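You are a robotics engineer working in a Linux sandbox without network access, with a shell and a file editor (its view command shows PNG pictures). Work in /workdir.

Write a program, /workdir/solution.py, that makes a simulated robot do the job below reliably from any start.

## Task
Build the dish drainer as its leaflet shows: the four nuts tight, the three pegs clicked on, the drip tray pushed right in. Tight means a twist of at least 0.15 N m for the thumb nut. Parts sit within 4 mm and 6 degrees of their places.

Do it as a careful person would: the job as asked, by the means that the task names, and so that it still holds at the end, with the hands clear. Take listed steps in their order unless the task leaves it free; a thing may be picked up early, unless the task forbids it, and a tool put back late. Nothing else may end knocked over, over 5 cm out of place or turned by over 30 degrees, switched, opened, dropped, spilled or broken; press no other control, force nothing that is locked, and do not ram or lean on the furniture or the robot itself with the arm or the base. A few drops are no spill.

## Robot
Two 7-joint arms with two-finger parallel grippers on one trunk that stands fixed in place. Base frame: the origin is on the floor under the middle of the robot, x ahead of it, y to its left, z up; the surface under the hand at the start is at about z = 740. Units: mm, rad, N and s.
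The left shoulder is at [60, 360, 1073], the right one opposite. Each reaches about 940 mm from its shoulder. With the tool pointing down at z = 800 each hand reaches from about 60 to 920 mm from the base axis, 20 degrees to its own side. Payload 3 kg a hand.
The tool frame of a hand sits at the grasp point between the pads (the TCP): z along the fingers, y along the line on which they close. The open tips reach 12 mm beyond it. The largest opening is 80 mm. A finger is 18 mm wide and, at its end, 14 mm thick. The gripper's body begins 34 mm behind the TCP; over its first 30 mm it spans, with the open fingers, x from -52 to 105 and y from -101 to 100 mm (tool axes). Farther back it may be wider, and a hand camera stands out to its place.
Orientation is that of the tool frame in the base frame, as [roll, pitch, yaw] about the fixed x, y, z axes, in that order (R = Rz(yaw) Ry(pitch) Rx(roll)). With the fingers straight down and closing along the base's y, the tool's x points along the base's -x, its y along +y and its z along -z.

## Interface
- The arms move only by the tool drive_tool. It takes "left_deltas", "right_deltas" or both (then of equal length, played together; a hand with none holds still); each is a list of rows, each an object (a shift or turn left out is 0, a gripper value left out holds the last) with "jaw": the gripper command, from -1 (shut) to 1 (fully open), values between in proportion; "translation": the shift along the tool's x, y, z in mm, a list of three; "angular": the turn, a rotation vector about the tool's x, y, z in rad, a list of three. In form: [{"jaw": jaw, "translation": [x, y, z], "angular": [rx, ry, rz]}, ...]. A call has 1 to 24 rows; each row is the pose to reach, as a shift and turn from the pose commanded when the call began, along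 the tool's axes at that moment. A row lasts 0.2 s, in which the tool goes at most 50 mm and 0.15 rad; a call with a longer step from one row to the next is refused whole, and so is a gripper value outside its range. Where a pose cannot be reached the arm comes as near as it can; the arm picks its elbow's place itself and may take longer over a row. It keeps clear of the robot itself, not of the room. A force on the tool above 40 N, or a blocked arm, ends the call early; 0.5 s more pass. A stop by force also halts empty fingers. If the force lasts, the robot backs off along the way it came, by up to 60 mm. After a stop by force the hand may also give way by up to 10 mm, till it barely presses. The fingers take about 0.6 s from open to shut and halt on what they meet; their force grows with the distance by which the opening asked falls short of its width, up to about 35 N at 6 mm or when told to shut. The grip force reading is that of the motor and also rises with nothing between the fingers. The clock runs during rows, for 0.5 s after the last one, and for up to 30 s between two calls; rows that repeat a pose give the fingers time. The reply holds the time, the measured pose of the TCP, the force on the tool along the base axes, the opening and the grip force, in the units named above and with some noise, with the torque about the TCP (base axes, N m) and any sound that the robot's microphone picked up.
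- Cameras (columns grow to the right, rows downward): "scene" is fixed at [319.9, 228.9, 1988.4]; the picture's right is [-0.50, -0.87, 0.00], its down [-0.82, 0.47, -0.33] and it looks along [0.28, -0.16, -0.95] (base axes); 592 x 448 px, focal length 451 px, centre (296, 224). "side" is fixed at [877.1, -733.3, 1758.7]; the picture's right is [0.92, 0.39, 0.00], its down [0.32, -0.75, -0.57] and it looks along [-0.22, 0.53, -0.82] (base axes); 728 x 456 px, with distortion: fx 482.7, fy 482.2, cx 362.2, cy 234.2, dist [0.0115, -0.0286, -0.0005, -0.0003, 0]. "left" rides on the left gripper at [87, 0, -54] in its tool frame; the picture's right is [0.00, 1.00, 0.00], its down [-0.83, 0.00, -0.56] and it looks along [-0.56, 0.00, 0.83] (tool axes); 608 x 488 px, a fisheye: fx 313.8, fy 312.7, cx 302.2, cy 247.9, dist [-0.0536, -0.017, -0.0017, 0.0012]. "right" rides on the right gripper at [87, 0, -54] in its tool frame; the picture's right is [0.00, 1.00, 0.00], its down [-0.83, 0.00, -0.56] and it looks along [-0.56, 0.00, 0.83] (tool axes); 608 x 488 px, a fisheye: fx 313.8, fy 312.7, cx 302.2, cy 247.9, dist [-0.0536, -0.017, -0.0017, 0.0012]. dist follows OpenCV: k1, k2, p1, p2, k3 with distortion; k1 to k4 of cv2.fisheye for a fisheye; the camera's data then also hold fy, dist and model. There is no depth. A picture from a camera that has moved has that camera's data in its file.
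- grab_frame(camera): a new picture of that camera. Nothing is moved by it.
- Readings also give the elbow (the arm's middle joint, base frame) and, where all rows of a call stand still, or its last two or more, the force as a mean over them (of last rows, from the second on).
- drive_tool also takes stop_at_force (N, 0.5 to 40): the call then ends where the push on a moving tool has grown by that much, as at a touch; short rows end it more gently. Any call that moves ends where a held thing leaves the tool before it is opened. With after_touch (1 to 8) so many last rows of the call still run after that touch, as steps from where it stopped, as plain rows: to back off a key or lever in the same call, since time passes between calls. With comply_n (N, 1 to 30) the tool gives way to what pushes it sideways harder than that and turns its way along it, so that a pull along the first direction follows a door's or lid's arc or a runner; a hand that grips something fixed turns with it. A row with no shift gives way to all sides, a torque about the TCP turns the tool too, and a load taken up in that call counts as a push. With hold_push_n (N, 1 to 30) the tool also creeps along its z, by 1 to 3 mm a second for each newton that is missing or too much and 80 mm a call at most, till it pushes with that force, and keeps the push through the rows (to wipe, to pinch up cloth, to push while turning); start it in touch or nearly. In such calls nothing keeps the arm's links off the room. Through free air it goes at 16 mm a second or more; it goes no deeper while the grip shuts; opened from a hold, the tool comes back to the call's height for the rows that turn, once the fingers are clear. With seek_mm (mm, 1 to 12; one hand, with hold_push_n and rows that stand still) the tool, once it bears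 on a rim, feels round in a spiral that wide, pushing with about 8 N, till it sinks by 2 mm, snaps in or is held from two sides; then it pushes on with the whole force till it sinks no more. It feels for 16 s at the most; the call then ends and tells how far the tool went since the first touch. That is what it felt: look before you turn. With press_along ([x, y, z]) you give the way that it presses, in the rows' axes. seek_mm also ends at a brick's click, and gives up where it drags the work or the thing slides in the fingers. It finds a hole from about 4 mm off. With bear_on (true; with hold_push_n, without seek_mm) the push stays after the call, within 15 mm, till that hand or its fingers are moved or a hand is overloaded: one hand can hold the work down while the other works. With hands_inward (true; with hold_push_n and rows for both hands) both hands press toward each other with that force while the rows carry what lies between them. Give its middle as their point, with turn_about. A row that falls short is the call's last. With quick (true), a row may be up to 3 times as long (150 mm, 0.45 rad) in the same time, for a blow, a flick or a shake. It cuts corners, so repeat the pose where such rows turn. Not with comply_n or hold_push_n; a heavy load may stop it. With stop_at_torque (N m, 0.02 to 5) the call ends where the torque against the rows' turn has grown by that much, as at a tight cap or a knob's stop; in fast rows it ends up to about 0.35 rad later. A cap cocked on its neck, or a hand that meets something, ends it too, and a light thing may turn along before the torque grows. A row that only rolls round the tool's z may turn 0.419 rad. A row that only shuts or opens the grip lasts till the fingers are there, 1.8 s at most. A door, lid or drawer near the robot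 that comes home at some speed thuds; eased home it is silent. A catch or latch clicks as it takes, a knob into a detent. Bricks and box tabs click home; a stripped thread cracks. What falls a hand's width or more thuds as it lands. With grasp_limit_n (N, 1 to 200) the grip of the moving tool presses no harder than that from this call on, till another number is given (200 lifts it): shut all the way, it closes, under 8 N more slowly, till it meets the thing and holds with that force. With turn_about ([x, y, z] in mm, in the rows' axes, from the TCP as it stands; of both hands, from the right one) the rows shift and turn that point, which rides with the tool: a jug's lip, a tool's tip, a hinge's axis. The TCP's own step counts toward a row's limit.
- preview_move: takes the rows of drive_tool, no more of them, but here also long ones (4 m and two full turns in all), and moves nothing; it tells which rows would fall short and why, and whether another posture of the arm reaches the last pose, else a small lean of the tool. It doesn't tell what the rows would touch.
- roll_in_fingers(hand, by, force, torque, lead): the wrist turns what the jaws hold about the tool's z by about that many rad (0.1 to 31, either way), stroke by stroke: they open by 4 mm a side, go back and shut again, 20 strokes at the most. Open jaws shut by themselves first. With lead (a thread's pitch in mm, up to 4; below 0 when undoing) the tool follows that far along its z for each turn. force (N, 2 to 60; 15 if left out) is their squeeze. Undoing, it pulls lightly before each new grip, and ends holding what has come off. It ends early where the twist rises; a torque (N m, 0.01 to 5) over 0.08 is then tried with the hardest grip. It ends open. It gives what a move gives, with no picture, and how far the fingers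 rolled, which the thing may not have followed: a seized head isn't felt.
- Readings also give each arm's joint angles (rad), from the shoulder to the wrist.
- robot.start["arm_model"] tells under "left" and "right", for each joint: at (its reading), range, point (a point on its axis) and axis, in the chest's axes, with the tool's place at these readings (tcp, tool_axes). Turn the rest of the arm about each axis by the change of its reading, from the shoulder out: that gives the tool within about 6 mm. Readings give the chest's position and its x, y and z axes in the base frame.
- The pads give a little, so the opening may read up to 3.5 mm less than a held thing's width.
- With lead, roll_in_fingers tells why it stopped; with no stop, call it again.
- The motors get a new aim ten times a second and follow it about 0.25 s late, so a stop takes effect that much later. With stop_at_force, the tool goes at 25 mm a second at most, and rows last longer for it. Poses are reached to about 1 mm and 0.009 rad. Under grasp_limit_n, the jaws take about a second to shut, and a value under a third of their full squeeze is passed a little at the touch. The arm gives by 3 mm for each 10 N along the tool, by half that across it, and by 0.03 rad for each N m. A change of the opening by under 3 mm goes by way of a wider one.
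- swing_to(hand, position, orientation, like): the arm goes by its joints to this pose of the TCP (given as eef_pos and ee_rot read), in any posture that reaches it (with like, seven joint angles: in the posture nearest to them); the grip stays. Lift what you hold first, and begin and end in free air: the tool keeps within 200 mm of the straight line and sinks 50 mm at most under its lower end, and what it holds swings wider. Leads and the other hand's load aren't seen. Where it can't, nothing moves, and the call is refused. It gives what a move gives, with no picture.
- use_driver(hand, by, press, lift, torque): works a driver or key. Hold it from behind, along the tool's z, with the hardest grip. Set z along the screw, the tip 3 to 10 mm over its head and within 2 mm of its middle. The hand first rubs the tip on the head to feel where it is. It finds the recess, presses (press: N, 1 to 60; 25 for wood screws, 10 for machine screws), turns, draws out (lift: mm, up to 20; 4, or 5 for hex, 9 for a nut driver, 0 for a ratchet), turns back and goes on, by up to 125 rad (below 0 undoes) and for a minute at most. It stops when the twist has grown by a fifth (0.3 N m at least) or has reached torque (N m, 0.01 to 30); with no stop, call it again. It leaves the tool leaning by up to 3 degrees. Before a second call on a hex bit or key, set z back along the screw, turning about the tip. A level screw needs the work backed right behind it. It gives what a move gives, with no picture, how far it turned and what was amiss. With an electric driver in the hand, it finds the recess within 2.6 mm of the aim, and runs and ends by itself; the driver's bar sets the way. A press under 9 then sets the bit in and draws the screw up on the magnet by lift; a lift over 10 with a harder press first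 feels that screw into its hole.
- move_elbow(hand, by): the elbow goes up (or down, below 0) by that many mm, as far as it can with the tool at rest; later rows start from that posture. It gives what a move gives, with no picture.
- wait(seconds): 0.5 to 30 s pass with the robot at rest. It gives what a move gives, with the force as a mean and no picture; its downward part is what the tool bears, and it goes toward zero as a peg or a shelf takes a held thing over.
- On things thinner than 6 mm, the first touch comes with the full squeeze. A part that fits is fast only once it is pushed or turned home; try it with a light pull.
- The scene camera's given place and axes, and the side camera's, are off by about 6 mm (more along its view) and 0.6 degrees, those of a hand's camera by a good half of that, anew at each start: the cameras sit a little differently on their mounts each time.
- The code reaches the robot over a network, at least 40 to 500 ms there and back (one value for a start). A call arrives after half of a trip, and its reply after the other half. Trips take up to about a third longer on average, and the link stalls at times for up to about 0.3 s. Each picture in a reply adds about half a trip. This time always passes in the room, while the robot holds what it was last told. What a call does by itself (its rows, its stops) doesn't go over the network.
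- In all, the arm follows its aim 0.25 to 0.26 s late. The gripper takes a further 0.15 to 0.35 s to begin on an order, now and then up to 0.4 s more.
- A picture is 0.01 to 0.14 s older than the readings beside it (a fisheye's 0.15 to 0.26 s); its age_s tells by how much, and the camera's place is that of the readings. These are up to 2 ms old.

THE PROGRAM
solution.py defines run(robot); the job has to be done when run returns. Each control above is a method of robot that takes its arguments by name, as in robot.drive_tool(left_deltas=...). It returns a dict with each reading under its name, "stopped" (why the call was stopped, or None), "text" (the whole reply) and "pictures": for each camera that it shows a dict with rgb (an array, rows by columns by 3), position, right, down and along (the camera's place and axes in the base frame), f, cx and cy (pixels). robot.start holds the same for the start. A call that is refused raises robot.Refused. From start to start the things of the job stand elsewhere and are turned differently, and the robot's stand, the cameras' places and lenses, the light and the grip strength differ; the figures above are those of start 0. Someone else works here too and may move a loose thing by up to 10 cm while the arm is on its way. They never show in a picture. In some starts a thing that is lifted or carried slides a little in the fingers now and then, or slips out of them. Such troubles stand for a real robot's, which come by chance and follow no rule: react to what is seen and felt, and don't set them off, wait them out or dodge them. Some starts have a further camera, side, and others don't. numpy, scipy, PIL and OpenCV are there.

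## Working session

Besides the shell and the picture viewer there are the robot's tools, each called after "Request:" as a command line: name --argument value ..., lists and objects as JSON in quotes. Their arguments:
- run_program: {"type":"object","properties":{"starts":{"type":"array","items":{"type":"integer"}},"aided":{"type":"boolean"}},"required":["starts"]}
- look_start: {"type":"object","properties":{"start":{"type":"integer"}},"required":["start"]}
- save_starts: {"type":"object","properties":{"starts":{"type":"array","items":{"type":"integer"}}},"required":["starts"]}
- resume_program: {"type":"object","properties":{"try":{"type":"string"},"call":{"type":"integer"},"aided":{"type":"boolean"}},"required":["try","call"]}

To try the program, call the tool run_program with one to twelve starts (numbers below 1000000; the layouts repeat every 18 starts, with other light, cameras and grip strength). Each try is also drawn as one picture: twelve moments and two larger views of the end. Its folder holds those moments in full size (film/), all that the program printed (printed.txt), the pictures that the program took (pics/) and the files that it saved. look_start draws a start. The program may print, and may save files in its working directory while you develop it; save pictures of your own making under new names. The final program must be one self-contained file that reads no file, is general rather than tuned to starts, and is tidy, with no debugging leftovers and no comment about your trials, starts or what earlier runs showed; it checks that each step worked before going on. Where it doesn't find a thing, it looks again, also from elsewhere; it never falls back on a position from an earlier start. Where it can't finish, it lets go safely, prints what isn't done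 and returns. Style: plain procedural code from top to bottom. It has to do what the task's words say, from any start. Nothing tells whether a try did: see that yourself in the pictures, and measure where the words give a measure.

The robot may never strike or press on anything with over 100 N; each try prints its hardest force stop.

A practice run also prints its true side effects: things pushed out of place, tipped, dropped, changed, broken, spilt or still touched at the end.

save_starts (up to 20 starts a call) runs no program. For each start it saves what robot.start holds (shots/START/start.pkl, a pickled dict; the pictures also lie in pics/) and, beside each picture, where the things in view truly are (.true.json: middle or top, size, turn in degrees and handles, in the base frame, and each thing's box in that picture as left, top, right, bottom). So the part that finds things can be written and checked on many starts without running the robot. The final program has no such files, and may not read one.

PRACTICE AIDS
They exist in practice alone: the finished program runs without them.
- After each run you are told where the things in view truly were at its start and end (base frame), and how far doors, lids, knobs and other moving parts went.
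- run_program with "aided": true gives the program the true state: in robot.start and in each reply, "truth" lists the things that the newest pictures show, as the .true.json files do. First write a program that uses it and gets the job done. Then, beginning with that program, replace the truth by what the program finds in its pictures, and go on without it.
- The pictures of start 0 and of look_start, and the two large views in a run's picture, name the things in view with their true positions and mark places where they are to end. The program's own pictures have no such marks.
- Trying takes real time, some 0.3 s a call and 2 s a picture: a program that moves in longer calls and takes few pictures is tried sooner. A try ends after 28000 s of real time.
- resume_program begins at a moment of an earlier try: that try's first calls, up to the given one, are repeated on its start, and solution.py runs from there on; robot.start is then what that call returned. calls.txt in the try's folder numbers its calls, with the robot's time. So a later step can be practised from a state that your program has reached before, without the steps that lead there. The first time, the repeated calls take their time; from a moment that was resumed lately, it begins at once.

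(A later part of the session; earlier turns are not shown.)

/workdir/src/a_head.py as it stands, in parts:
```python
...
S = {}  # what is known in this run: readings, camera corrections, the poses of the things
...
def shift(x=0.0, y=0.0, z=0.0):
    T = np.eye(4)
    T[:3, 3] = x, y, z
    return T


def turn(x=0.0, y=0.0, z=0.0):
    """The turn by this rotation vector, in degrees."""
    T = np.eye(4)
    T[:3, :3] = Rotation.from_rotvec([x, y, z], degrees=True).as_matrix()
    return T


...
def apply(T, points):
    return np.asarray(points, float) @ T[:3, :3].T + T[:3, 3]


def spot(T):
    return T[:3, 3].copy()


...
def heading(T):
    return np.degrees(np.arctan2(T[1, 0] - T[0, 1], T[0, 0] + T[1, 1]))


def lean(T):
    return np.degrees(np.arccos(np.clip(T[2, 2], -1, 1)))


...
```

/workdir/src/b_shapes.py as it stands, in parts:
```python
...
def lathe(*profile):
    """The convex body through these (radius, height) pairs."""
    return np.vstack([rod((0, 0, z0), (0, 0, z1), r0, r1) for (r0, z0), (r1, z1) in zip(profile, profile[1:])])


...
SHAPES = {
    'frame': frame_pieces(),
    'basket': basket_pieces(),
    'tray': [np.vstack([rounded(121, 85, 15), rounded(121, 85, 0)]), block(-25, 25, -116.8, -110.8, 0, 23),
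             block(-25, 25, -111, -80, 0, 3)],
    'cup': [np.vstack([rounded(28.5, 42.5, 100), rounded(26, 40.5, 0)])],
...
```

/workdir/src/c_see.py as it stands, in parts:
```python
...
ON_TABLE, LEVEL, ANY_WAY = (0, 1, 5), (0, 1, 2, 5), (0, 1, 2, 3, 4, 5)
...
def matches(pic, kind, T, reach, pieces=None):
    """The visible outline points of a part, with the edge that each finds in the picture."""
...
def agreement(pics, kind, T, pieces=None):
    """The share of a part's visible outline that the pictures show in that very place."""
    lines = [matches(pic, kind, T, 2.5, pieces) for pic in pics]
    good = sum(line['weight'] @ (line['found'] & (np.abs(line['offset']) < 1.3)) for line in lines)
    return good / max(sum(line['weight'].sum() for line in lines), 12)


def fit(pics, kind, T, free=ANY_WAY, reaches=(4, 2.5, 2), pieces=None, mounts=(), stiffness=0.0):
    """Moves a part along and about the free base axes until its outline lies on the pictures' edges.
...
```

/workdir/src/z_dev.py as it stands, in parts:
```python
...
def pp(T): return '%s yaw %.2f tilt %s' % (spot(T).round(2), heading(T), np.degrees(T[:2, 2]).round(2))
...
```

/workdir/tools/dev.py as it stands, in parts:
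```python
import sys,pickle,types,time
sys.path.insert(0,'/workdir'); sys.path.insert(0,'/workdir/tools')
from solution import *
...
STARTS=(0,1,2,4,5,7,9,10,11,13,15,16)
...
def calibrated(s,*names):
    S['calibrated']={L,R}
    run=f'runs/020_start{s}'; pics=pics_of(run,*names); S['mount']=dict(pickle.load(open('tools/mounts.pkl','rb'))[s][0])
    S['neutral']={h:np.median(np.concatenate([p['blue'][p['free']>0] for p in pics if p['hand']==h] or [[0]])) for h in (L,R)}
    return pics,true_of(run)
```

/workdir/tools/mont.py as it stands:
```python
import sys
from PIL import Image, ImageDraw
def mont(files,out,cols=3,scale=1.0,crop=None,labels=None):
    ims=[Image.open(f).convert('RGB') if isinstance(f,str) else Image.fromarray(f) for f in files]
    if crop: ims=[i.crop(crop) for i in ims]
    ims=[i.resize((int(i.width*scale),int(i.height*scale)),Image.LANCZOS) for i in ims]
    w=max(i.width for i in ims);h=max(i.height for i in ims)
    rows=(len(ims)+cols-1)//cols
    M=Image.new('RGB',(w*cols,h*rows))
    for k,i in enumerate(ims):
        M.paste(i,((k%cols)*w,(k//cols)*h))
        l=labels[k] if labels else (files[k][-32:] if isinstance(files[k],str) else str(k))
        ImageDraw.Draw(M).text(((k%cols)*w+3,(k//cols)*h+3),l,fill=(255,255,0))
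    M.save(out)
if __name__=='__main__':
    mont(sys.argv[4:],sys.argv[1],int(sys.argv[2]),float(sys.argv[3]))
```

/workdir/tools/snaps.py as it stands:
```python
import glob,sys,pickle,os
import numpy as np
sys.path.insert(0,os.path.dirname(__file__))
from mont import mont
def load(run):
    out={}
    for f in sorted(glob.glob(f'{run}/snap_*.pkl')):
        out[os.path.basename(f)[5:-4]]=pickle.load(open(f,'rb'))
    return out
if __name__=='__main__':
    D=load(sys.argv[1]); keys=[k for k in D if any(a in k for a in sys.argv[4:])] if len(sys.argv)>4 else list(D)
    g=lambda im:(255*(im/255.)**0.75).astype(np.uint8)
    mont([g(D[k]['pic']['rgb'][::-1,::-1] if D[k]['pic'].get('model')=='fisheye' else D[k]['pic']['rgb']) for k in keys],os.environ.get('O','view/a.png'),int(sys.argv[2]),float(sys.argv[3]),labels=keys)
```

View /workdir/view/a.png

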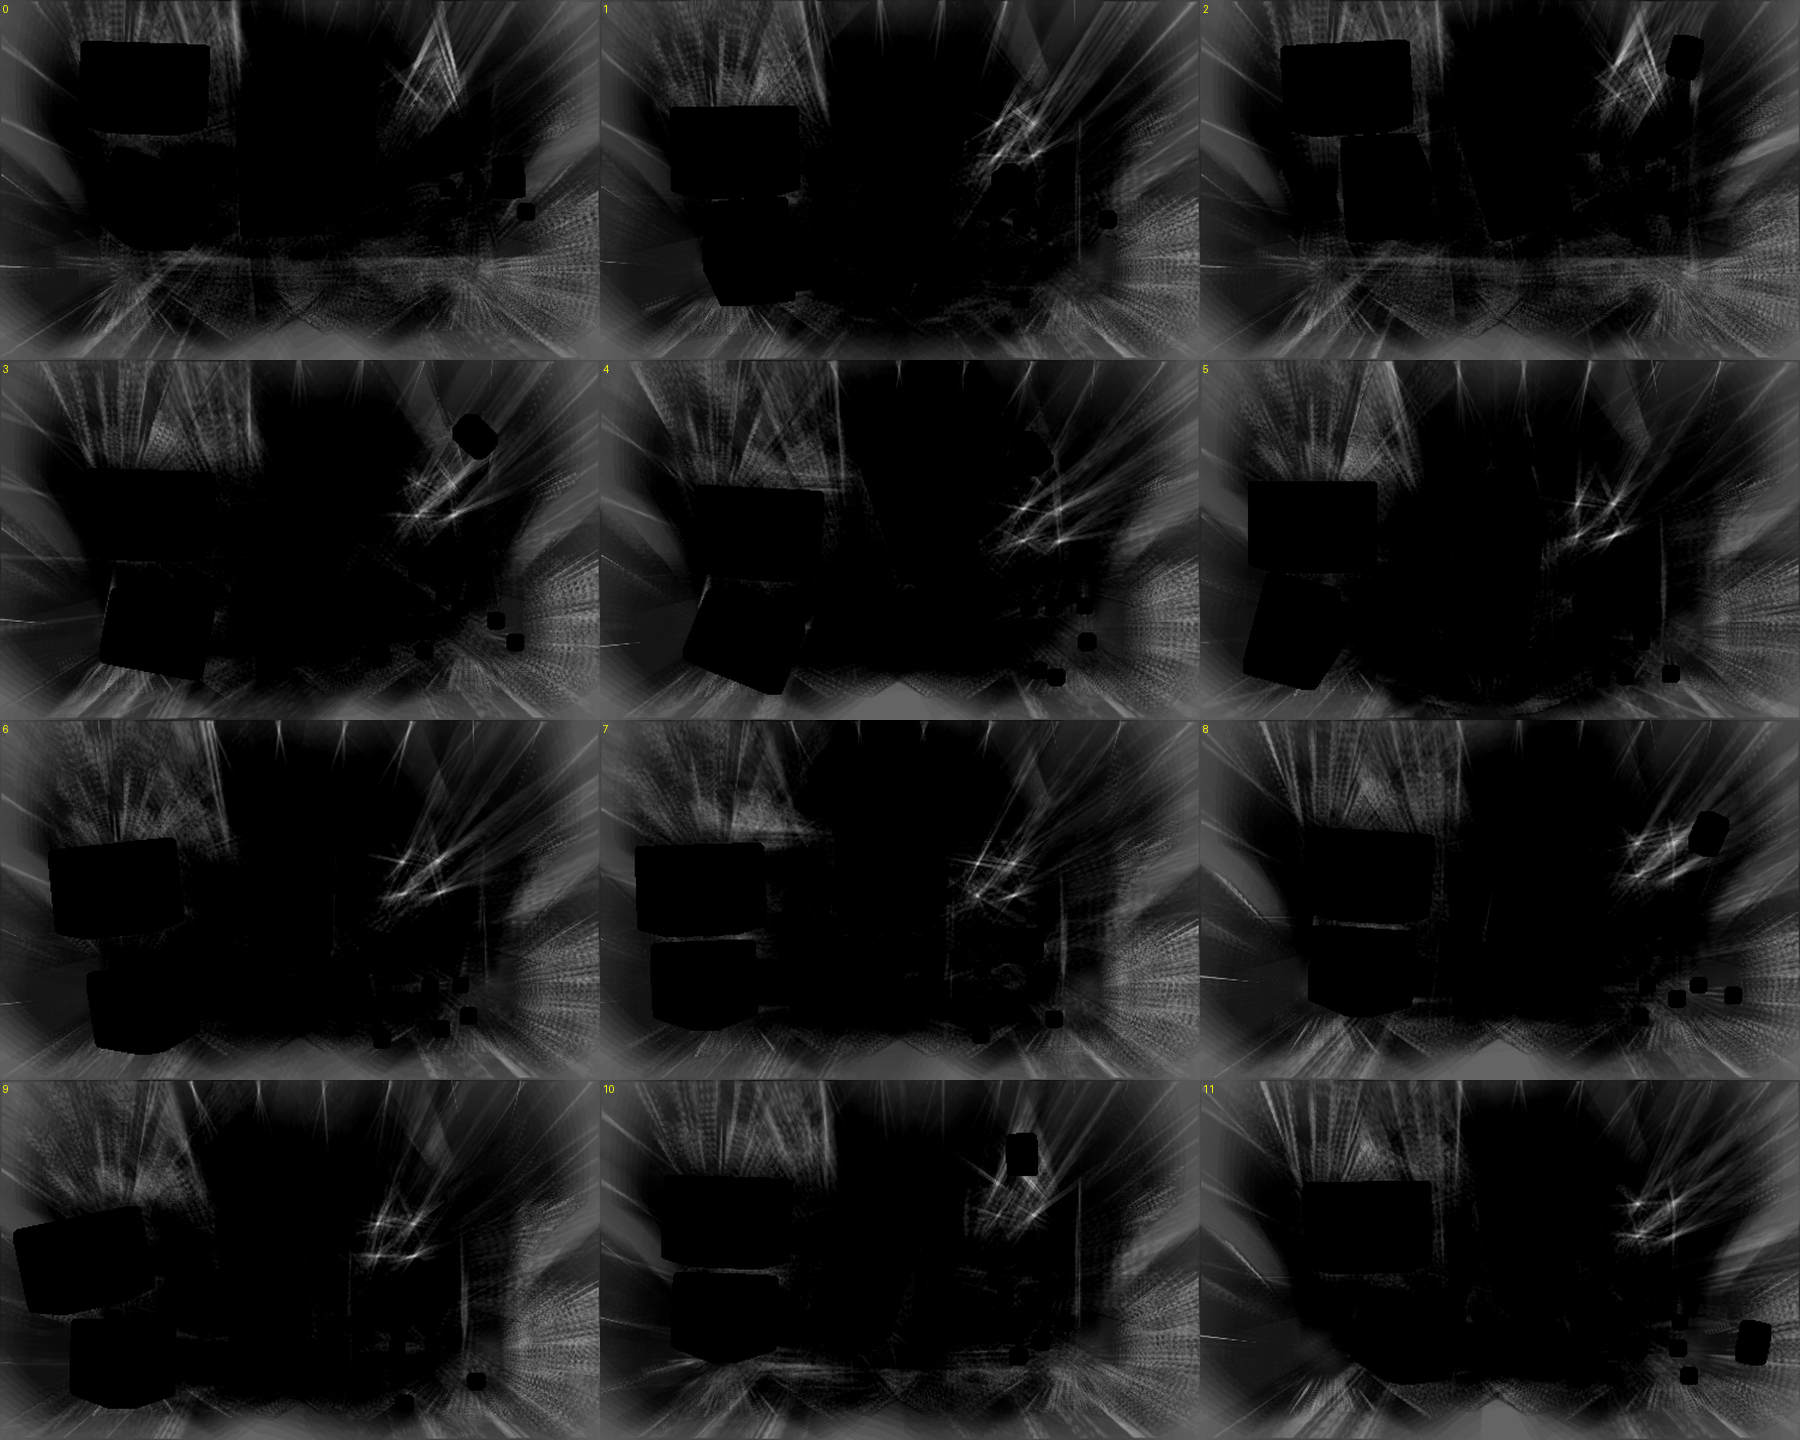

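```bash
cd /workdir && ls runs | tr '\n' ' '; for r in 011 016 018 019; do echo "=== $r"; awk '/^def run\(/{p=1} p' runs/${r}_start12/solution.py | cut -c1-220; done
```

```text
002_start15 003_start15 004_start10 005_start28 006_start12 007_start12 008_start12 009_start12 009_start14 010_start12 011_start12 012_start12 013_start12 014_start12 015_start12 016_start12 017_start12 018_start12 019_start12 020_start0 020_start1 020_start10 020_start11 020_start13 020_start15 020_start16 020_start2 020_start4 020_start5 020_start7 020_start9 === 011
def run(robot):
    dev_init(robot); restore(MOUNT); true_things()
    F=shift(559.36,-38.69,740)@turn(z=-90.03); T=shift(399.6,347.6,748)@turn(z=-91.93)
    tray=of('tray')[0]; tray['pose']=T; of('frame')[0]['pose']=F
    G=shift(-120,-10,16.5)@pointing(90)
    g=T@G; print(postures(L,[g,F@shift(0,-190,0)@G,F@shift(0,-130,0)@G]))
    travel(L,raised(g,40),width=24); p=picture(L,'pre'); print('pre',pp(fit([p],'tray',T,ON_TABLE)),agreement([p],'tray',T))
    move(L,g,stride=8,rest=1,stop_at_force=10); settle(L,g); show('down',L)
    grip(L,0); show('shut',L)
    move(L,raised(g,40),stride=8,rest=3); show('lift',L); tell('tray')
    p=picture(L,'held'); H=fit([p],'tray',tool(L)@inv(G),ANY_WAY,(10,6,4,2,2)); print('held',pp(H),agreement([p],'tray',H))
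    G2=inv(H)@tool(L); tray['grip']=G2; S['held'][L]=tray
    a=F@shift(0,-200,0)
    travel(L,raised(a,25)@G2,stride=25,swing=5); show('over',L)
    move(L,raised(a,3)@G2,stride=10,rest=2); settle(L,raised(a,3)@G2,inv(G2)[:3]@[0,85,0,1]); show('low',L); tell('tray')
    p=picture(L,'low'); H=fit([p],'tray',tool(L)@inv(G2),ANY_WAY,(4,2,2)); print('held',pp(H),agreement([p],'tray',H)); print('frame',pp(fit([p],'frame',F,ON_TABLE)))
    for y in (-180,-165,-150,-145):
        print(clearance(L,[F@shift(0,y,1.5)@G2],24,of('frame')))
        move(L,F@shift(0,y,1.5)@G2,stride=5,rest=1,stop_at_force=6); show('in %d'%y,L)
    tell('tray','frame')
    grip(L,24); show('open',L); move(L,raised(aim(L),50),stride=20); picture(L,'after'); tell('tray','frame')
    S['held'].clear(); tray['pose']=F@shift(0,-145,0)
    P=shift(0,-116.8,16)@pointing(90,20)
    travel(L,F@shift(0,-145,40)@P,width=70); move(L,F@shift(0,-145,0)@P,stride=10,rest=1); show('behind',L); picture(L,'behind')
    grip(L,0); show('shut',L)
    for y in (-100,-60,-30,-15,-10,-6,-3,0,3,6):
        move(L,F@shift(0,y,0)@P,stride=5,rest=3,stop_at_force=15); show('push %d'%y,L)
        if y>-7: tell('tray','frame')
    grip(L,70); move(L,F@shift(0,-30,40)@P); tray['pose']=F; travel(L,looking(spot(F),250,0,10),width=80); p=picture(L,'end')
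    F=fit([p],'frame',F,ON_TABLE,(8,5,3,2)); print('frame',pp(F)); T=fit([p],'tray',F,ON_TABLE,(8,5,3,2)); print('tray',pp(T),agreement([p],'tray',T))
    S['frame']=F; state('frame')
=== 016
def run(robot):
    dev_init(robot); restore(MOUNT); true_things()
    frame=of('frame')[0]; F=frame['pose']=shift(563.04,-39.23,740)@turn(z=-89.85)
    basket=of('basket')[0]; B=shift(636.65,344.1,748)@turn(z=-91.8)
    G=shift(25.3,-85,BASKET_RIM)@turn(x=7.7)@shift(0,0,-10)@pointing(0); g=B@G
    travel(L,g@shift(z=-45),width=24); move(L,g,stride=10,rest=1,stop_at_force=10); grip(L,0); show('shut',L)
    move(L,raised(g,50),stride=8,rest=1); basket['grip']=G; S['held'][L]=basket
    goal=F@shift(0,0,SOCKET_FLOOR+SHOULDER-BASKET_RIM+3)
    travel(L,raised(goal,70)@G,stride=25,swing=4)
    move(L,raised(goal,24)@G,stride=10,rest=2)
    for k in range(2):
        p=picture(L,'held'); H=fit([p],'basket',tool(L)@inv(G),ANY_WAY,(8,6,4,3,2,2)); print('held',pp(inv(goal)@H),agreement([p],'basket',H))
        G=inv(H)@tool(L); move(L,raised(goal,22)@G,stride=5,rest=1); settle(L,raised(goal,22)@G,inv(G)[:3,3],0.3); print(pp(inv(goal)@tool(L)@inv(G)))
    tell('basket')
    for h in (15,10,5,0,-4):
        move(L,raised(goal,h)@G,stride=3,rest=2,stop_at_force=4); show('down %d'%h,L); print(pp(inv(goal)@tool(L)@inv(G)))
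        if S['reading']['stopped']: break
    picture(L,'on'); tell('basket')
    grip(L,24); move(L,aim(L)@shift(z=-50)); tell('basket'); S['held'].clear(); basket['pose']=goal
    travel(L,looking(spot(goal)+[0,0,30],230,0,0),width=80); p=picture(L,'done'); H=fit([p],'basket',goal); print('placed',pp(inv(goal)@H),agreement([p],'basket',H))
    travel(L,placed(pointing(0),[420,400,1000]))
    nut=sorted(of('nut'),key=lambda t:t['pose'][0,3])[2]; N=placed(np.eye(4),spot(nut['pose'])); pics=[]
    for yaw,pitch in ((-50,-10),(90,0)):
        travel(R,looking(spot(N)+[0,0,10],150,yaw,pitch),width=60); pics.append(picture(R,'nut'))
    N=fit(pics,'nut',N,(0,1)); print('nut',pp(N),agreement(pics,'nut',N))
    G=shift(0,0,13.5)@pointing(0); g=N@G
    travel(R,raised(g,60),width=45); move(R,g,stride=15,rest=1,stop_at_force=10); settle(R,g); picture(R,'around'); grip(R,0); show('shut',R)
    move(R,raised(g,80),stride=15,rest=2); p=picture(R,'nutheld'); nut['grip']=G; S['held'][R]=nut
    top=placed(np.eye(4),apply(F,[140,-85,SOCKET_FLOOR+STUD_TOP]))
    travel(R,raised(top,25)@G); move(R,raised(top,4)@G,stride=8,rest=1); settle(R,raised(top,4)@G,within=0.3); picture(R,'overstud')
    move(R,raised(aim(R),-20),stride=2,rest=2,stop_at_force=3); show('touch',R); print(pp(inv(top)@tool(R)@inv(G))); picture(R,'onstud')
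=== 018
def run(robot):
    dev_init(robot); restore(MOUNT); true_things()
    h=R; total=0; t0=time.time()
    base=tool(h); j0=S['reading'][h+'_joint angles'][6]
    def at(j,down): return base@shift(z=down)@turn(z=np.degrees(j-j0))
    j=j0; down=0; lo,hi=-3.35,1.78
    for stroke in range(12):
        n=int((hi-j)/0.41)+1; js=np.linspace(j,hi,n+1)[1:]
        extra=0.8 if stroke==0 else 0
        st=drive(h,[at(a,down+extra+(a-j)/6.283) for a in js],stop_at_torque=0.1); show('turn',h)
        jn=S['reading'][h+'_joint angles'][6]; total+=jn-j; down+=(jn-j)/6.283; print('   total',total,S['reading'][h+'_joint angles'],time.time()-t0); j=jn
        if stroke in (0,1) or st: nutz()
        if st: break
        n=int((j-lo)/0.41)+1; js=np.linspace(j,lo,n+1)[1:]
        rows=[(at(j,down),34)]+[(at(a,down),34) for a in js]+[(at(lo,down),34),(at(lo,down),0)]
        start=aim(h)
        call('drive_tool',grasp_limit_n=12,**{h+'_deltas':[{'translation':spot(inv(start)@T).tolist(),'angular':(np.array([0,0,1.])*a).tolist(),'jaw':w/40-1} for (T,w),a in zip(rows,np.concatenate([[0],js-j,[lo-j]*2]))]}
        S['aim'][h]=rows[-1][0]; j=lo; show('back',h)
    grip(h,0,grasp_limit_n=200); show('hard',h)
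    for k in range(14):
        a=aim(h)@turn(z=3); drive(h,[a]*4); S['aim'][h]=a; show('tighten',h); print([k for k in S['reading'] if 'mean' in k])
        if abs(S['reading'][h+'_moment'][2])>0.27: break
    nutz(); grip(h,40); move(h,raised(aim(h),40)); nutz(); picture(h,'tight')
    F=shift(563.04,-39.23,740)@turn(z=-89.85); B=F@shift(1.0,0,149.7)
    peg=sorted(of('peg'),key=lambda t:t['pose'][0,3])[0]; N=placed(np.eye(4),spot(peg['pose'])); pics=[]
    for yaw,pitch in ((-50,-10),(90,0)):
        travel(R,looking(spot(N)+[0,0,30],170,yaw,pitch),width=60); pics.append(picture(R,'peg'))
    N=fit(pics,'peg',N,(0,1)); print('peg',pp(N),agreement(pics,'peg',N))
    G=shift(0,0,44)@pointing(0); g=N@G
    travel(R,raised(g,50),width=35); move(R,g,stride=15,rest=1,stop_at_force=10); settle(R,g); grip(R,0); show('shut',R)
    move(R,raised(g,80),stride=15,rest=2); p=picture(R,'pegheld'); peg['grip']=G; S['held'][R]=peg
    H=tool(R)@inv(G); Q=fit([p],'peg',H); print('held',pp(inv(H)@Q),agreement([p],'peg',Q))
    top=placed(np.eye(4),apply(B,[*PINS[0],PIN_TOP]))
    travel(R,raised(top,25)@G); move(R,raised(top,4)@G,stride=8,rest=1); settle(R,raised(top,4)@G,(0,0,44),within=0.3); picture(R,'overpin')
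    move(R,raised(aim(R),-24),stride=2,rest=2,stop_at_force=3); show('touch',R); print(pp(inv(top)@tool(R)@inv(G))); picture(R,'onpin')
    for k in range(12):
        move(R,raised(aim(R),-1.2),stride=2,rest=2); show('press',R); print(pp(inv(top)@tool(R)@inv(G)))
        if force(R)[2]>22: break
    nutz(); tell('basket')
=== 019
def run(robot):
    dev_init(robot); restore(MOUNT); true_things()
    h=R; total=0; t0=time.time()
    lo,hi=-3.35,1.78
    def rows(by,down=0): n=int(abs(by)/0.41)+1; return [{'translation':[0,0,down*k/n],'angular':[0,0,by*k/n]} for k in range(1,n+1)]
    for stroke in range(4):
        j=S['reading'][h+'_joint angles'][6]
        st=call('drive_tool',stop_at_torque=0.1,**{h+'_deltas':rows(hi-j,(hi-j)/6.283)})['stopped']; show('turn',h)
        jn=S['reading'][h+'_joint angles'][6]; total+=jn-j; print('   total',total,S['reading'][h+'_joint angles'],time.time()-t0); j=jn
        nutz()
        if st and j<1.2: break
        r=rows(lo-j); call('drive_tool',grasp_limit_n=12,**{h+'_deltas':[{'jaw':34/40-1}]+r+[r[-1],dict(r[-1],jaw=-1)]}); show('back',h)
        if st: break
    S['aim'][h]=tool(h)
    grip(h,0,grasp_limit_n=200); show('hard',h)
    for k in range(14):
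        call('drive_tool',**{h+'_deltas':[{'angular':[0,0,0.05]}]*4}); S['aim'][h]=tool(h); show('tighten',h); print([k for k in S['reading'] if 'mean' in k])
        if abs(S['reading'][h+'_moment'][2])>0.27: break
    nutz(); grip(h,40); move(h,raised(aim(h),40)); nutz(); picture(h,'tight')
    F=shift(563.04,-39.23,740)@turn(z=-89.85); B=F@shift(1.0,0,149.7)
    peg=sorted(of('peg'),key=lambda t:t['pose'][0,3])[0]; N=placed(np.eye(4),spot(peg['pose'])); pics=[]
    for yaw,pitch in ((-50,-10),(90,0)):
        travel(R,looking(spot(N)+[0,0,30],170,yaw,pitch),width=60); pics.append(picture(R,'peg'))
    N=fit(pics,'peg',N,(0,1)); print('peg',pp(N),agreement(pics,'peg',N))
    G=shift(0,0,44)@pointing(0); g=N@G
    travel(R,raised(g,50),width=35); move(R,g,stride=15,rest=1,stop_at_force=10); settle(R,g); grip(R,0); show('shut',R)
    move(R,raised(g,80),stride=15,rest=2); p=picture(R,'pegheld'); peg['grip']=G; S['held'][R]=peg
    H=tool(R)@inv(G); Q=fit([p],'peg',H); print('held',pp(inv(H)@Q),agreement([p],'peg',Q))
    top=placed(np.eye(4),apply(B,[*PINS[0],PIN_TOP]))
    travel(R,raised(top,25)@G); move(R,raised(top,4)@G,stride=8,rest=1); settle(R,raised(top,4)@G,(0,0,44),within=0.3); picture(R,'overpin')
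    move(R,raised(aim(R),-24),stride=2,rest=2,stop_at_force=3); show('touch',R); print(pp(inv(top)@tool(R)@inv(G))); picture(R,'onpin')
    for k in range(12):
        move(R,raised(aim(R),-1.2),stride=2,rest=2); show('press',R); print(pp(inv(top)@tool(R)@inv(G)))
        if force(R)[2]>22: break
    nutz(); tell('basket')
```

```bash
cd /workdir && cut -c1-260 runs/019_start12/printed.txt | head -70; for r in 010 014; do echo "=== $r"; awk '/^def run\(/{p=1} p' runs/${r}_start12/solution.py | cut -c1-200; done; tail -25 runs/019_start12/calls.txt | cut -c1-200
```

```text
['frame', 'tray', 'basket', 'cup', 'post', 'post', 'post', 'post', 'nut', 'nut', 'nut', 'nut', 'peg', 'peg', 'peg']
turn 628.8 [477.6, -179.2, 941.5] [3.136, -0.003, 1.749] F [-0.3 -0.2  3.1] [-0.02, -0.03, 0.02] w 25.6 11.8  
   total 5.117 [0.126, -0.073, 0.286, 2.531, 0.037, 0.675, 1.775] 12.811901569366455
      [([478.0, -179.0, 935.0], -158.0, 0)]
back 634.7 [477.1, -179.4, 941.2] [-3.14, -0.007, 0.593] F [-0.09 -0.12 -0.23] [0.07, 0.01, 0.03] w 25.6 9.8  
turn 635.9 [477.1, -179.3, 941.2] [3.142, -0.005, 0.044] F [-0.4 -0.7  0. ] [0.01, -0.05, 0.02] w 25.2 9.5 stopped in row 3 (right hand): the torque grew by the amount 
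   total 5.674 [0.318, -0.072, 0.093, 2.532, 0.007, 0.675, -2.78] 25.823431491851807
      [([478.0, -179.0, 935.0], -179.0, 0)]
hard 637.4 [477.1, -179.4, 941.2] [3.142, -0.005, 0.045] F [ 0.06 -0.26  0.01] [0.02, 0.01, 0.01] w 24.8 28.5  
tighten 638.9 [477.1, -179.3, 941.2] [3.141, -0.005, -0.007] F [ 0.23 -0.03 -0.04] [-0.01, 0.02, 0.05] w 24.8 28.1  
['left_mean force', 'right_mean force']
tighten 640.4 [477.1, -179.3, 941.2] [-3.141, -0.005, -0.051] F [0.22 0.35 0.13] [-0.04, 0.0, 0.1] w 24.8 28.2  
['left_mean force', 'right_mean force']
tighten 641.8 [477.1, -179.3, 941.2] [-3.141, -0.005, -0.103] F [ 0.29 -0.09 -0.36] [0.0, 0.02, 0.14] w 24.8 27.9  
['left_mean force', 'right_mean force']
tighten 643.4 [477.1, -179.2, 941.2] [-3.141, -0.005, -0.157] F [-0.09 -0.15 -0.19] [-0.03, 0.01, 0.07] w 24.8 27.7  
['left_mean force', 'right_mean force']
tighten 644.9 [477.1, -179.2, 941.2] [3.142, -0.005, -0.201] F [-0.12  0.28  0.  ] [0.03, 0.0, 0.14] w 24.8 28.6  
['left_mean force', 'right_mean force']
tighten 646.3 [477.1, -179.2, 941.1] [3.141, -0.005, -0.253] F [-0.13 -0.07 -0.05] [-0.01, 0.0, 0.19] w 24.8 28.2  
['left_mean force', 'right_mean force']
tighten 647.8 [477.1, -179.2, 941.1] [-3.142, -0.005, -0.297] F [ 0.21 -0.17  0.35] [0.02, 0.05, 0.2] w 24.8 28.1  
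['left_mean force', 'right_mean force']
tighten 649.2 [477.2, -179.1, 941.2] [-3.141, -0.003, -0.351] F [0.44 0.02 0.11] [-0.11, -0.04, 0.2] w 24.8 27.8  
['left_mean force', 'right_mean force']
tighten 650.7 [477.2, -179.1, 941.2] [3.141, -0.004, -0.401] F [ 0.21 -0.36  0.26] [0.09, 0.01, 0.2] w 24.8 27.4  
['left_mean force', 'right_mean force']
tighten 652.2 [477.1, -179.1, 941.2] [-3.142, -0.004, -0.449] F [ 0.23 -0.75  0.12] [-0.01, -0.03, 0.22] w 24.8 27.7  
['left_mean force', 'right_mean force']
tighten 653.6 [477.1, -179.0, 941.2] [-3.142, -0.004, -0.497] F [-0.07 -0.54 -0.14] [-0.05, -0.04, 0.23] w 24.9 28.9  
['left_mean force', 'right_mean force']
tighten 655.1 [477.1, -178.8, 941.0] [3.142, -0.003, -0.546] F [0.66 2.69 0.28] [0.0, -0.01, 0.33] w 25.1 28.7  
['left_mean force', 'right_mean force']
      [([478.0, -179.0, 935.0], 155.0, 0)]
      [([478.0, -179.0, 935.0], 155.0, 0)]
   travel right [ 428.98 -358.74  865.14] elbow [ 127.91 -361.61 1392.57] [128.3, -358.2, 1392.4] 
   travel right [ 425.   -363.04  864.89] elbow [ 113.46 -360.55 1395.3 ] [111.7, -357.1, 1392.6] 
peg [ 424.75 -353.58  748.  ] yaw 0.00 tilt [0. 0.] 0.7925733986296397
   travel right [ 424.75 -353.58  842.  ] elbow [ 141.89 -358.46 1389.27] [138.4, -362.1, 1388.3] 
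shut 684.6 [425.2, -353.3, 792.0] [3.14, -0.002, 3.141] F [-0.15  0.12  0.18] [-0.04, 0.0, 0.0] w 12.2 29.5  
held [ 0.5   0.15 -1.95] yaw 1.70 tilt [ 0.76 -0.44] 1.0
   travel right [ 457.55   34.49 1010.7 ] elbow [ 140.76 -279.83 1379.24] [152.4, -294.2, 1376.7] 
touch 704.5 [457.7, 34.3, 979.8] [3.14, 0.0, 3.138] F [ 0.2 -1.  -2.7] [-0.01, -0.02, 0.0] w 12.2 29.1 stopped in row 10 (right hand): the force on the tool change 
[ 0.15 -0.12 -5.9 ] yaw -0.21 tilt [-0.   -0.09]
press 706.0 [457.8, 34.4, 979.6] [3.14, 0.0, 3.138] F [-0.15 -0.31  1.45] [-0.01, 0.01, 0.01] w 12.2 29.5  
[ 0.25 -0.02 -6.1 ] yaw -0.21 tilt [-0.   -0.09]
press 707.3 [457.5, 34.5, 977.7] [3.14, 0.0, 3.138] F [-0.07  0.02  1.62] [-0.02, -0.03, -0.03] w 12.2 29.3  
[-0.05  0.08 -8.  ] yaw -0.21 tilt [-0.   -0.09]
press 708.5 [457.6, 34.7, 976.0] [3.14, 0.0, 3.138] F [-0.09 -0.24  1.42] [-0.01, -0.01, -0.02] w 12.2 28.9  
[ 0.05  0.28 -9.7 ] yaw -0.21 tilt [-0.   -0.09]
press 709.8 [458.0, 34.6, 975.2] [3.14, 0.0, 3.138] F [-0.52 -0.24  2.94] [-0.02, 0.04, 0.04] w 12.2 28.4  
[  0.45   0.18 -10.5 ] yaw -0.21 tilt [-0.   -0.09]
press 711.1 [458.0, 34.6, 974.7] [3.14, 0.0, 3.138] F [-0.2  -0.11  3.3 ] [0.0, 0.0, 0.01] w 12.2 28.8  
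[  0.45   0.18 -11.  ] yaw -0.21 tilt [-0.   -0.09]
press 712.4 [458.2, 34.9, 974.3] [-3.14, 0.0, 3.138] F [-0.83 -2.63  4.98] [-0.09, 0.04, 0.02] w 12.2 28.9  
[  0.65   0.34 -11.4 ] yaw -0.21 tilt [0.   0.09]
press 713.6 [457.7, 34.6, 973.6] [3.142, 0.002, 3.138] F [-0.5  -1.23  6.64] [-0.09, 0.0, 0.03] w 12.2 29.2  
[  0.24   0.09 -12.1 ] yaw -0.21 tilt [-0.11  0.02]
press 714.9 [458.0, 34.6, 973.4] [3.14, 0.002, 3.138] F [-0.67 -1.1   6.59] [-0.05, 0.05, 0.0] w 12.2 28.5  
[  0.54   0.18 -12.3 ] yaw -0.21 tilt [-0.11 -0.09]
press 716.2 [458.3, 34.7, 971.7] [3.14, 0.002, 3.14] F [-1.15 -1.34  5.92] [-0.03, 0.06, -0.03] w 12.2 28.6  
[  0.84   0.28 -14.  ] yaw -0.09 tilt [-0.11 -0.09]
press 717.5 [458.2, 34.4, 970.3] [3.137, 0.002, 3.14] F [-0.86  0.53  5.51] [0.05, 0.04, -0.01] w 12.2 29.1  ['heard: snap']
[  0.74   0.11 -15.4 ] yaw -0.09 tilt [-0.12 -0.26]
press 718.7 [457.6, 34.8, 969.2] [3.14, 0.004, 3.14] F [-0.57 -1.4   6.31] [-0.04, 0.04, -0.01] w 12.2 29.1  
[  0.23   0.38 -16.5 ] yaw -0.09 tilt [-0.23 -0.09]
press 720.0 [458.0, 34.9, 969.1] [3.14, 0.002, 3.14] F [-1.36 -1.5   8.68] [-0.1, 0.12, 0.02] w 12.2 29.2  
[  0.54   0.48 -16.6 ] yaw -0.09 tilt [-0.11 -0.09]
      [([478.0, -179.0, 935.0], 155.0, 0), ([458.0, 35.0, 956.0], -164.0, 0)]
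   T upper basket [555.0, -40.0, 916.0] -90.0 0 [890.0, 943.0]
=== 010
def run(robot):
    dev_init(robot)
    restore({'mount': {'left': [0.25211, -0.91536, -5.90957, -0.00957, -0.0015, 0.00047], 'right': [1.2337, 0.58621, 2.77053, -0.00201, 0.00809, 0.00081]}, 'frame': [[-0.00044, 1.0, 0.0, 559.3611], [-
    for k in ('frame','tray'):
        u,_,vt=np.linalg.svd(S[k][:3,:3]); S[k][:3,:3]=u@vt
    F,T=S['frame'],S['tray']
    G=shift(0,-113.8,16.5)@pointing(0)
    g=T@G
    move(L,raised(g,150),width=18); move(L,raised(g,30),rest=1); p=picture(L,'pre'); print('pre',pp(fit([p],'tray',T,ON_TABLE)),agreement([p],'tray',T))
    move(L,g,stride=8,rest=1,stop_at_force=10); settle(L,g); show('down',L)
    grip(L,0); show('shut',L)
    move(L,raised(g,40),stride=8,rest=3); show('lift',L); tell('tray')
    p=picture(L,'held'); H=fit([p],'tray',tool(L)@inv(G),ANY_WAY,(10,6,4,2,2)); print('held',pp(H),agreement([p],'tray',H))
    G2=inv(H)@tool(L)
    a=F@shift(0,-190,0)
    move(L,raised(a,45)@G2,stride=25,rest=1); show('over',L)
    move(L,raised(a,3)@G2,stride=10,rest=2); settle(L,raised(a,3)@G2,inv(G2)[:3]@[0,85,0,1]); show('low',L); tell('tray')
    p=picture(L,'low'); H=fit([p],'tray',tool(L)@inv(G2),ANY_WAY,(4,2,2)); print('held',pp(H),agreement([p],'tray',H)); print('frame',pp(fit([p],'frame',F,ON_TABLE)))
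    for y in (-165,-150,-120,-85):
        move(L,F@shift(0,y,1.5)@G2,stride=5,rest=1,stop_at_force=6); show('in %d'%y,L)
    tell('tray','frame')
    grip(L,18); show('open',L); move(L,raised(aim(L),80),stride=20); picture(L,'after'); tell('tray','frame')
    P=shift(0,-116.8-10,16)@pointing(90,20)
    move(L,F@shift(0,-100,100)@P,width=0); move(L,F@shift(0,-100,0)@P,stride=20,rest=1); show('behind',L); picture(L,'behind')
    for y in (-60,-30,-15,-10,-6,-3,0,3,6):
        move(L,F@shift(0,y,0)@P,stride=5,rest=3,stop_at_force=15); show('push %d'%y,L)
        if y>-7: tell('tray','frame')
    move(L,F@shift(0,-20,0)@P); move(L,looking(spot(F),250,0,10),rest=2,width=80); p=picture(L,'end')
    F=fit([p],'frame',F,ON_TABLE,(8,5,3,2)); print('frame',pp(F)); T=fit([p],'tray',F,ON_TABLE,(8,5,3,2)); print('tray',pp(T),agreement([p],'tray',T))
    S['frame']=F; state('frame')
=== 014
def run(robot):
    dev_init(robot); restore(MOUNT)
    true_things()
    frame=of('frame')[0]; F=frame['pose']; pics=[]
    for yaw in (30,100):
        travel(R,looking(spot(F)+[0,0,40],260,yaw,0)); pics.append(picture(R,'frame'))
    F=frame['pose']=fit(pics,'frame',F,ON_TABLE); print('frame',pp(F),agreement(pics,'frame',F))
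    post=sorted(of('post'),key=lambda t:(round(t['pose'][0,3],-1),-t['pose'][1,3]))[0]; P=post['pose']; pics=[]
    for yaw,pitch,d in ((0,0,200),(0,25,200),(90,20,170)):
        travel(R,looking(spot(P)+[0,0,130],d,yaw,pitch)); pics.append(picture(R,'post'))
    P=fit(pics,'post',P,ON_TABLE); print('post',pp(P),agreement(pics,'post',P)); print(pp(fit(pics,'post',P,ANY_WAY)))
    G=shift(0,0,138)@pointing(90); g=P@G
    travel(R,raised(g,60),width=40); move(R,g,stride=15,rest=1,stop_at_force=10); settle(R,g); picture(R,'around'); grip(R,0); show('shut',R)
    move(R,raised(g,50),stride=10,rest=3); show('lift',R); tell('post')
    p=picture(R,'held'); H=fit([p],'post',tool(R)@inv(G),ANY_WAY,(5,3,2,2)); print('held',pp(H),agreement([p],'post',H)); print(pp(tool(R)@inv(G)))
    post['grip']=G; S['held'][R]=post
    goal=F@shift(-140,85,72)
    travel(R,raised(goal,30)@G,stride=30); picture(R,'over')
    move(R,raised(goal,4)@G,stride=8,rest=1); settle(R,raised(goal,4)@G,(0,0,138),0.3); show('above',R); picture(R,'above'); print(pp(inv(goal)@tool(R)@inv(G)))
    a=aim(R)
    for h in (6,10,20,40,50,60,70):
        move(R,raised(a,-h),stride=3,rest=1,stop_at_force=4); show('down %d'%h,R); print(pp(inv(goal)@tool(R)@inv(G)))
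        if S['reading']['stopped']: break
    picture(R,'in'); tell('post')
    S['frame']=F; state('frame')
358 687.5 s drive_tool
359 687.6 s grab_frame
360 694.3 s drive_tool
361 696.4 s drive_tool
362 697.6 s drive_tool
363 698.9 s drive_tool
364 700.2 s drive_tool
365 701.5 s drive_tool
366 701.6 s grab_frame
367 704.5 s drive_tool
368 704.6 s grab_frame
369 706.0 s drive_tool
370 707.3 s drive_tool
371 708.5 s drive_tool
372 709.8 s drive_tool
373 711.1 s drive_tool
374 712.4 s drive_tool
375 713.6 s drive_tool
376 714.9 s drive_tool
377 716.2 s drive_tool
378 717.5 s drive_tool
379 718.7 s drive_tool
380 720.0 s drive_tool
381 720.1 s grab_frame
382 720.4 s grab_frame
```

```bash
cd /workdir && cat > /tmp/t5.py <<'E'
import sys; sys.path.insert(0,'/workdir/tools')
from dev import *
from scipy.optimize import minimize
def rr(hx,hy,r,z): return np.array([[sx*(hx-r+r*np.cos(a)),sy*(hy-r+r*np.sin(a)),z] for sx in (-1,1) for sy in (-1,1) for a in np.linspace(0,np.pi/2,5)])
MOD={'nut':(lambda a,b,c,d:[lathe((a,0),(a,b),(c,d))],[12.8,16,10.4,18.6]),
 'peg':(lambda a,b,c,d,e,f,g,h:[lathe((a,0),(a,b),(c,d)),lathe((c,d),(e,f),(g,h))],[11,20,7,30.5,6,58,3.4,62]),
 'cup':(lambda a,b,c,d,r,h:[np.vstack([rr(a,b,r,h),rr(c,d,r,0)])],[28.5,42.5,26,40.5,8,100])}
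kind=sys.argv[1]; sets=[]
for s in STARTS:
    pics,TT=calibrated(s,'close'); m=dict(S['mount'])
    for tag in sorted({p['name'][4:] for p in pics if kind in p['name']}):
        ps=[p for p in pics if p['name'][4:]==tag]
        line=[l for l in open(f'runs/020_start{s}/printed.txt') if l.startswith(tag)][0]; c=np.array(eval(line[line.index('['):line.index(']')+1])); tilt=float(line.split()[-1])
        t=min([t for t in TT if t['kind']==kind],key=lambda t:np.linalg.norm(spot(t['pose'])[:2]-c[:2]))
        mid={'nut':9.4,'peg':31,'cup':50}[kind]; best=(0,None)
        for a in range(0,360,30) if tilt else [0]:
            T=shift(*c)@turn(z=a)@turn(x=tilt)@turn(z=-a+heading(t['pose']))@shift(z=-mid)
            T=fit(ps,kind,T,ANY_WAY,(10,6,4,2.5,2)); g=agreement(ps,kind,T)
            if g>best[0]: best=(g,T)
        print(s,tag,tilt,'%.2f'%best[0],pp(best[1]),'lean %.1f'%lean(best[1]),apply(best[1],[0,0,mid])-c); sets.append([ps,m,best[1],tilt,c])
def cost(x,show=False):
    SHAPES[kind]=MOD[kind][0](*x); tot=0;n=0
    for k,(ps,m,T,tilt,c) in enumerate(sets):
        S['mount']=m; T=fit(ps,kind,T,ANY_WAY,(3,2.5))
        for p in ps:
            l=matches(p,kind,T,3); tot+=l['weight']@np.where(l['found'],np.log(1+(l['offset']/0.6)**2),2); n+=l['weight'].sum()
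        if show: print('  %.2f'%agreement(ps,kind,T),pp(T),'lean %.1f/%d'%(lean(T),tilt),apply(T,[0,0,mid])-c)
    return tot/n
x=np.array(MOD[kind][1],float); best=cost(x); print(best)
for step in (0.8,0.4,0.4,0.2):
    for k in range(len(x)):
        for sg in (1,-1):
            while True:
                y=x.copy(); y[k]+=sg*step; c=cost(y)
                if c<best-1e-4: x,best=y,c
                else: break
    print(x,best)
cost(x,True)
E
(python3 /tmp/t5.py nut > /tmp/o1 & python3 /tmp/t5.py peg > /tmp/o2; python3 /tmp/t5.py cup >/tmp/o3; wait); cat /tmp/o1 /tmp/o2 /tmp/o3
```

```text
0 close2_nut 0.0 1.00 [ 488.63 -345.05  739.45] yaw -46.47 tilt [-0.6  0.1] lean 0.6 [-0.47 -0.03 -0.15]
1 close1_nut 0.0 0.91 [ 330.61 -299.83  740.4 ] yaw 79.69 tilt [0.08 1.79] lean 1.8 [-0.37  0.47  0.8 ]
2 close1_nut 0.0 0.99 [ 485.83 -351.23  738.95] yaw -91.29 tilt [0.55 0.42] lean 0.7 [-0.08 -0.16 -0.65]
4 close0_nut 35.0 0.85 [ 358.12 -310.9   747.46] yaw 38.96 tilt [-32.62  -0.9 ] lean 34.7 [-0.24 -0.05  0.18]
4 close2_nut 0.0 0.95 [ 344.64 -201.35  739.53] yaw 91.88 tilt [ 0.25 -0.08] lean 0.3 [ 0.68 -0.36 -0.07]
5 close0_nut 27.0 0.74 [ 290.72 -390.59  746.11] yaw 137.02 tilt [-25.72   0.12] lean 26.7 [-0.5  -0.57  0.51]
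7 close0_nut 25.0 0.90 [ 302.94 -148.67  746.77] yaw 165.35 tilt [-23.08   4.64] lean 24.3 [0.15 0.09 1.34]
7 close2_nut 0.0 0.83 [ 283.95 -252.63  741.34] yaw -37.46 tilt [0.27 0.41] lean 0.5 [-0.01  0.44  1.74]
9 close0_nut 27.0 0.86 [ 311.97 -352.42  746.26] yaw 110.38 tilt [-24.79   0.28] lean 25.6 [0.9  0.62 0.74]
9 close2_nut 0.0 1.00 [ 281.93 -204.72  739.11] yaw 80.37 tilt [0.02 1.65] lean 1.7 [-0.07  0.56 -0.5 ]
10 close0_nut 90.0 0.72 [ 303.4  -202.21  752.78] yaw -142.38 tilt [-57.29   0.29] lean 89.3 [-0.   -0.16 -0.1 ]
11 close1_nut 0.0 0.74 [ 337.43 -350.95  739.3 ] yaw -170.99 tilt [2.39 4.52] lean 5.1 [ 0.82 -0.21 -0.33]
13 close1_nut 0.0 0.80 [ 270.13 -261.51  739.32] yaw 105.91 tilt [ 1.31 -0.63] lean 1.5 [-0.65 -0.61 -0.28]
15 close1_nut 0.0 0.80 [ 389.73 -297.09  740.79] yaw -55.48 tilt [ 0.16 -0.18] lean 0.2 [ 0.76 -0.12  1.19]
16 close1_nut 0.0 0.74 [ 340.6  -473.77  737.44] yaw 3.20 tilt [-1.84  1.55] lean 2.4 [ 0.3  -0.51 -2.17]
0.6787139406651124
[12.8 15.2 10.4 18.6] 0.6283053575395576
[12.8 15.2 10.  18.6] 0.6207902902049061
[12.8 15.2 10.  18.6] 0.6207902902049061
[12.8 15.2 10.  18.8] 0.6180861422613116
  1.00 [ 488.62 -345.04  739.89] yaw -46.13 tilt [-0.55  0.01] lean 0.5/0 [-0.47 -0.04  0.29]
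  0.92 [ 330.67 -299.68  740.59] yaw 80.26 tilt [0.26 1.32] lean 1.3/0 [-0.29  0.53  0.99]
  0.99 [ 485.89 -351.21  739.34] yaw -90.46 tilt [0.22 0.17] lean 0.3/0 [-0.07 -0.18 -0.26]
  0.87 [ 358.03 -311.19  747.38] yaw 39.70 tilt [-32.88   0.31] lean 35.0/35 [-0.36 -0.14  0.08]
  0.94 [ 344.6  -201.33  740.11] yaw 92.36 tilt [ 0.6  -0.16] lean 0.6/0 [ 0.7  -0.36  0.5 ]
  0.74 [ 290.7  -390.57  746.1 ] yaw 138.27 tilt [-26.08   1.01] lean 27.1/27 [-0.58 -0.41  0.47]
  0.91 [ 302.98 -148.55  746.88] yaw 162.38 tilt [-23.75   4.5 ] lean 25.0/25 [0.08 0.19 1.41]
  0.86 [ 283.96 -252.63  741.53] yaw -38.69 tilt [0.82 0.57] lean 1.0/0 [0.09 0.46 1.93]
  0.86 [ 311.97 -352.32  746.29] yaw 109.50 tilt [-26.08  -0.39] lean 27.1/27 [0.69 0.61 0.66]
  1.00 [ 281.92 -204.72  739.87] yaw 80.35 tilt [0.08 1.8 ] lean 1.8/0 [-0.07  0.57  0.26]
  0.71 [ 303.4  -202.22  752.87] yaw -140.79 tilt [-57.3    0.18] lean 90.0/90 [-0.   -0.19 -0.14]
  0.77 [ 337.59 -350.74  739.47] yaw -170.70 tilt [2.43 3.97] lean 4.7/0 [ 0.99 -0.09 -0.16]
  0.81 [ 270.16 -261.54  739.53] yaw 105.05 tilt [ 1.74 -0.39] lean 1.8/0 [-0.55 -0.6  -0.07]
  0.79 [ 389.72 -297.1   741.27] yaw -56.03 tilt [0.45 0.07] lean 0.5/0 [ 0.79 -0.09  1.67]
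  0.73 [ 340.37 -473.71  738.26] yaw 3.34 tilt [-0.96  1.42] lean 1.7/0 [ 0.21 -0.48 -1.34]
10 close1_peg 97.0 0.91 [ 447.29 -108.53  752.85] yaw -106.26 tilt [ 1.14 56.78] lean 97.6 [ 0.91  0.2  -1.24]
0.7537740872584422
[11.  18.4  7.  29.7  6.  56.4  3.4 62. ] 0.6560291594031328
[10.6 19.6  6.6 30.5  6.  56.4  3.4 61.6] 0.5025885654446993
[10.6 20.   6.6 30.5  6.  56.4  3.4 61.6] 0.4925128339751697
[10.6 20.   6.6 30.3  6.  56.8  3.4 61.6] 0.4884031739090818
  0.95 [ 447.39 -108.4   752.96] yaw -124.00 tilt [ 1.06 56.76] lean 97.8/97 [ 0.96  0.31 -1.25]
0 close0_cup 11.0 0.65 [ 635.56 -514.2   744.15] yaw -84.40 tilt [ 1.02 -9.46] lean 9.6 [-0.54 -0.46 -0.55]
2 close0_cup 0.0 0.93 [ 939.44 -460.84  745.97] yaw 72.91 tilt [-1.27 -0.55] lean 1.4 [ 1.34  0.69 -2.04]
4 close1_cup 0.0 0.86 [ 889.18 -437.99  739.38] yaw 135.73 tilt [-0.2   0.25] lean 0.3 [ 0.01  0.23 -0.62]
5 close1_cup 0.0 0.87 [ 846.23 -327.3   738.85] yaw 127.22 tilt [-0.18  0.11] lean 0.2 [ 0.08 -0.2  -1.15]
7 close1_cup 0.0 0.72 [851.37 -30.8  740.28] yaw -0.62 tilt [-0.92 -0.39] lean 1.0 [-0.43 -0.14  0.27]
11 close0_cup 0.0 0.83 [ 796.36 -520.3   746.37] yaw 65.69 tilt [-0.55 -0.09] lean 0.6 [ 0.88  0.63 -1.63]
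15 close0_cup 8.0 0.82 [ 885.61 -304.92  745.55] yaw -87.74 tilt [ 8.16 -0.12] lean 8.2 [-0.27 -0.03  0.04]
1.1083271599123916
[27.7 41.7 26.  40.5  7.2 96. ] 0.5589379218424393
[28.1 41.7 26.  40.1  7.2 96. ] 0.45626863222404207
[28.1 41.7 26.  40.1  7.2 96. ] 0.45626863222404207
[28.1 41.9 26.  39.9  7.4 96. ] 0.4325619785462117
  0.94 [ 635.53 -512.73  748.43] yaw -84.35 tilt [  1.24 -11.16] lean 11.3/11 [-0.39 -0.47  3.46]
  1.00 [ 939.07 -461.36  749.71] yaw 73.04 tilt [-1.15 -0.23] lean 1.2/0 [1.07 0.45 1.7 ]
  0.99 [ 888.7  -437.9   743.46] yaw 135.71 tilt [0.13 0.19] lean 0.2/0 [-0.19  0.27  3.46]
  0.96 [ 845.93 -327.35  742.71] yaw 127.26 tilt [0.03 0.16] lean 0.2/0 [-0.05 -0.21  2.71]
  1.00 [850.21 -31.5  744.37] yaw -0.61 tilt [-0.19  0.07] lean 0.2/0 [-0.95 -0.44  4.37]
  0.87 [ 795.68 -520.44  750.34] yaw 65.78 tilt [-0.06  0.01] lean 0.1/0 [0.63 0.57 2.34]
  0.96 [ 886.14 -305.54  749.5 ] yaw -87.71 tilt [8.16 0.27] lean 8.2/8 [ 0.26 -0.3   3.99]
```

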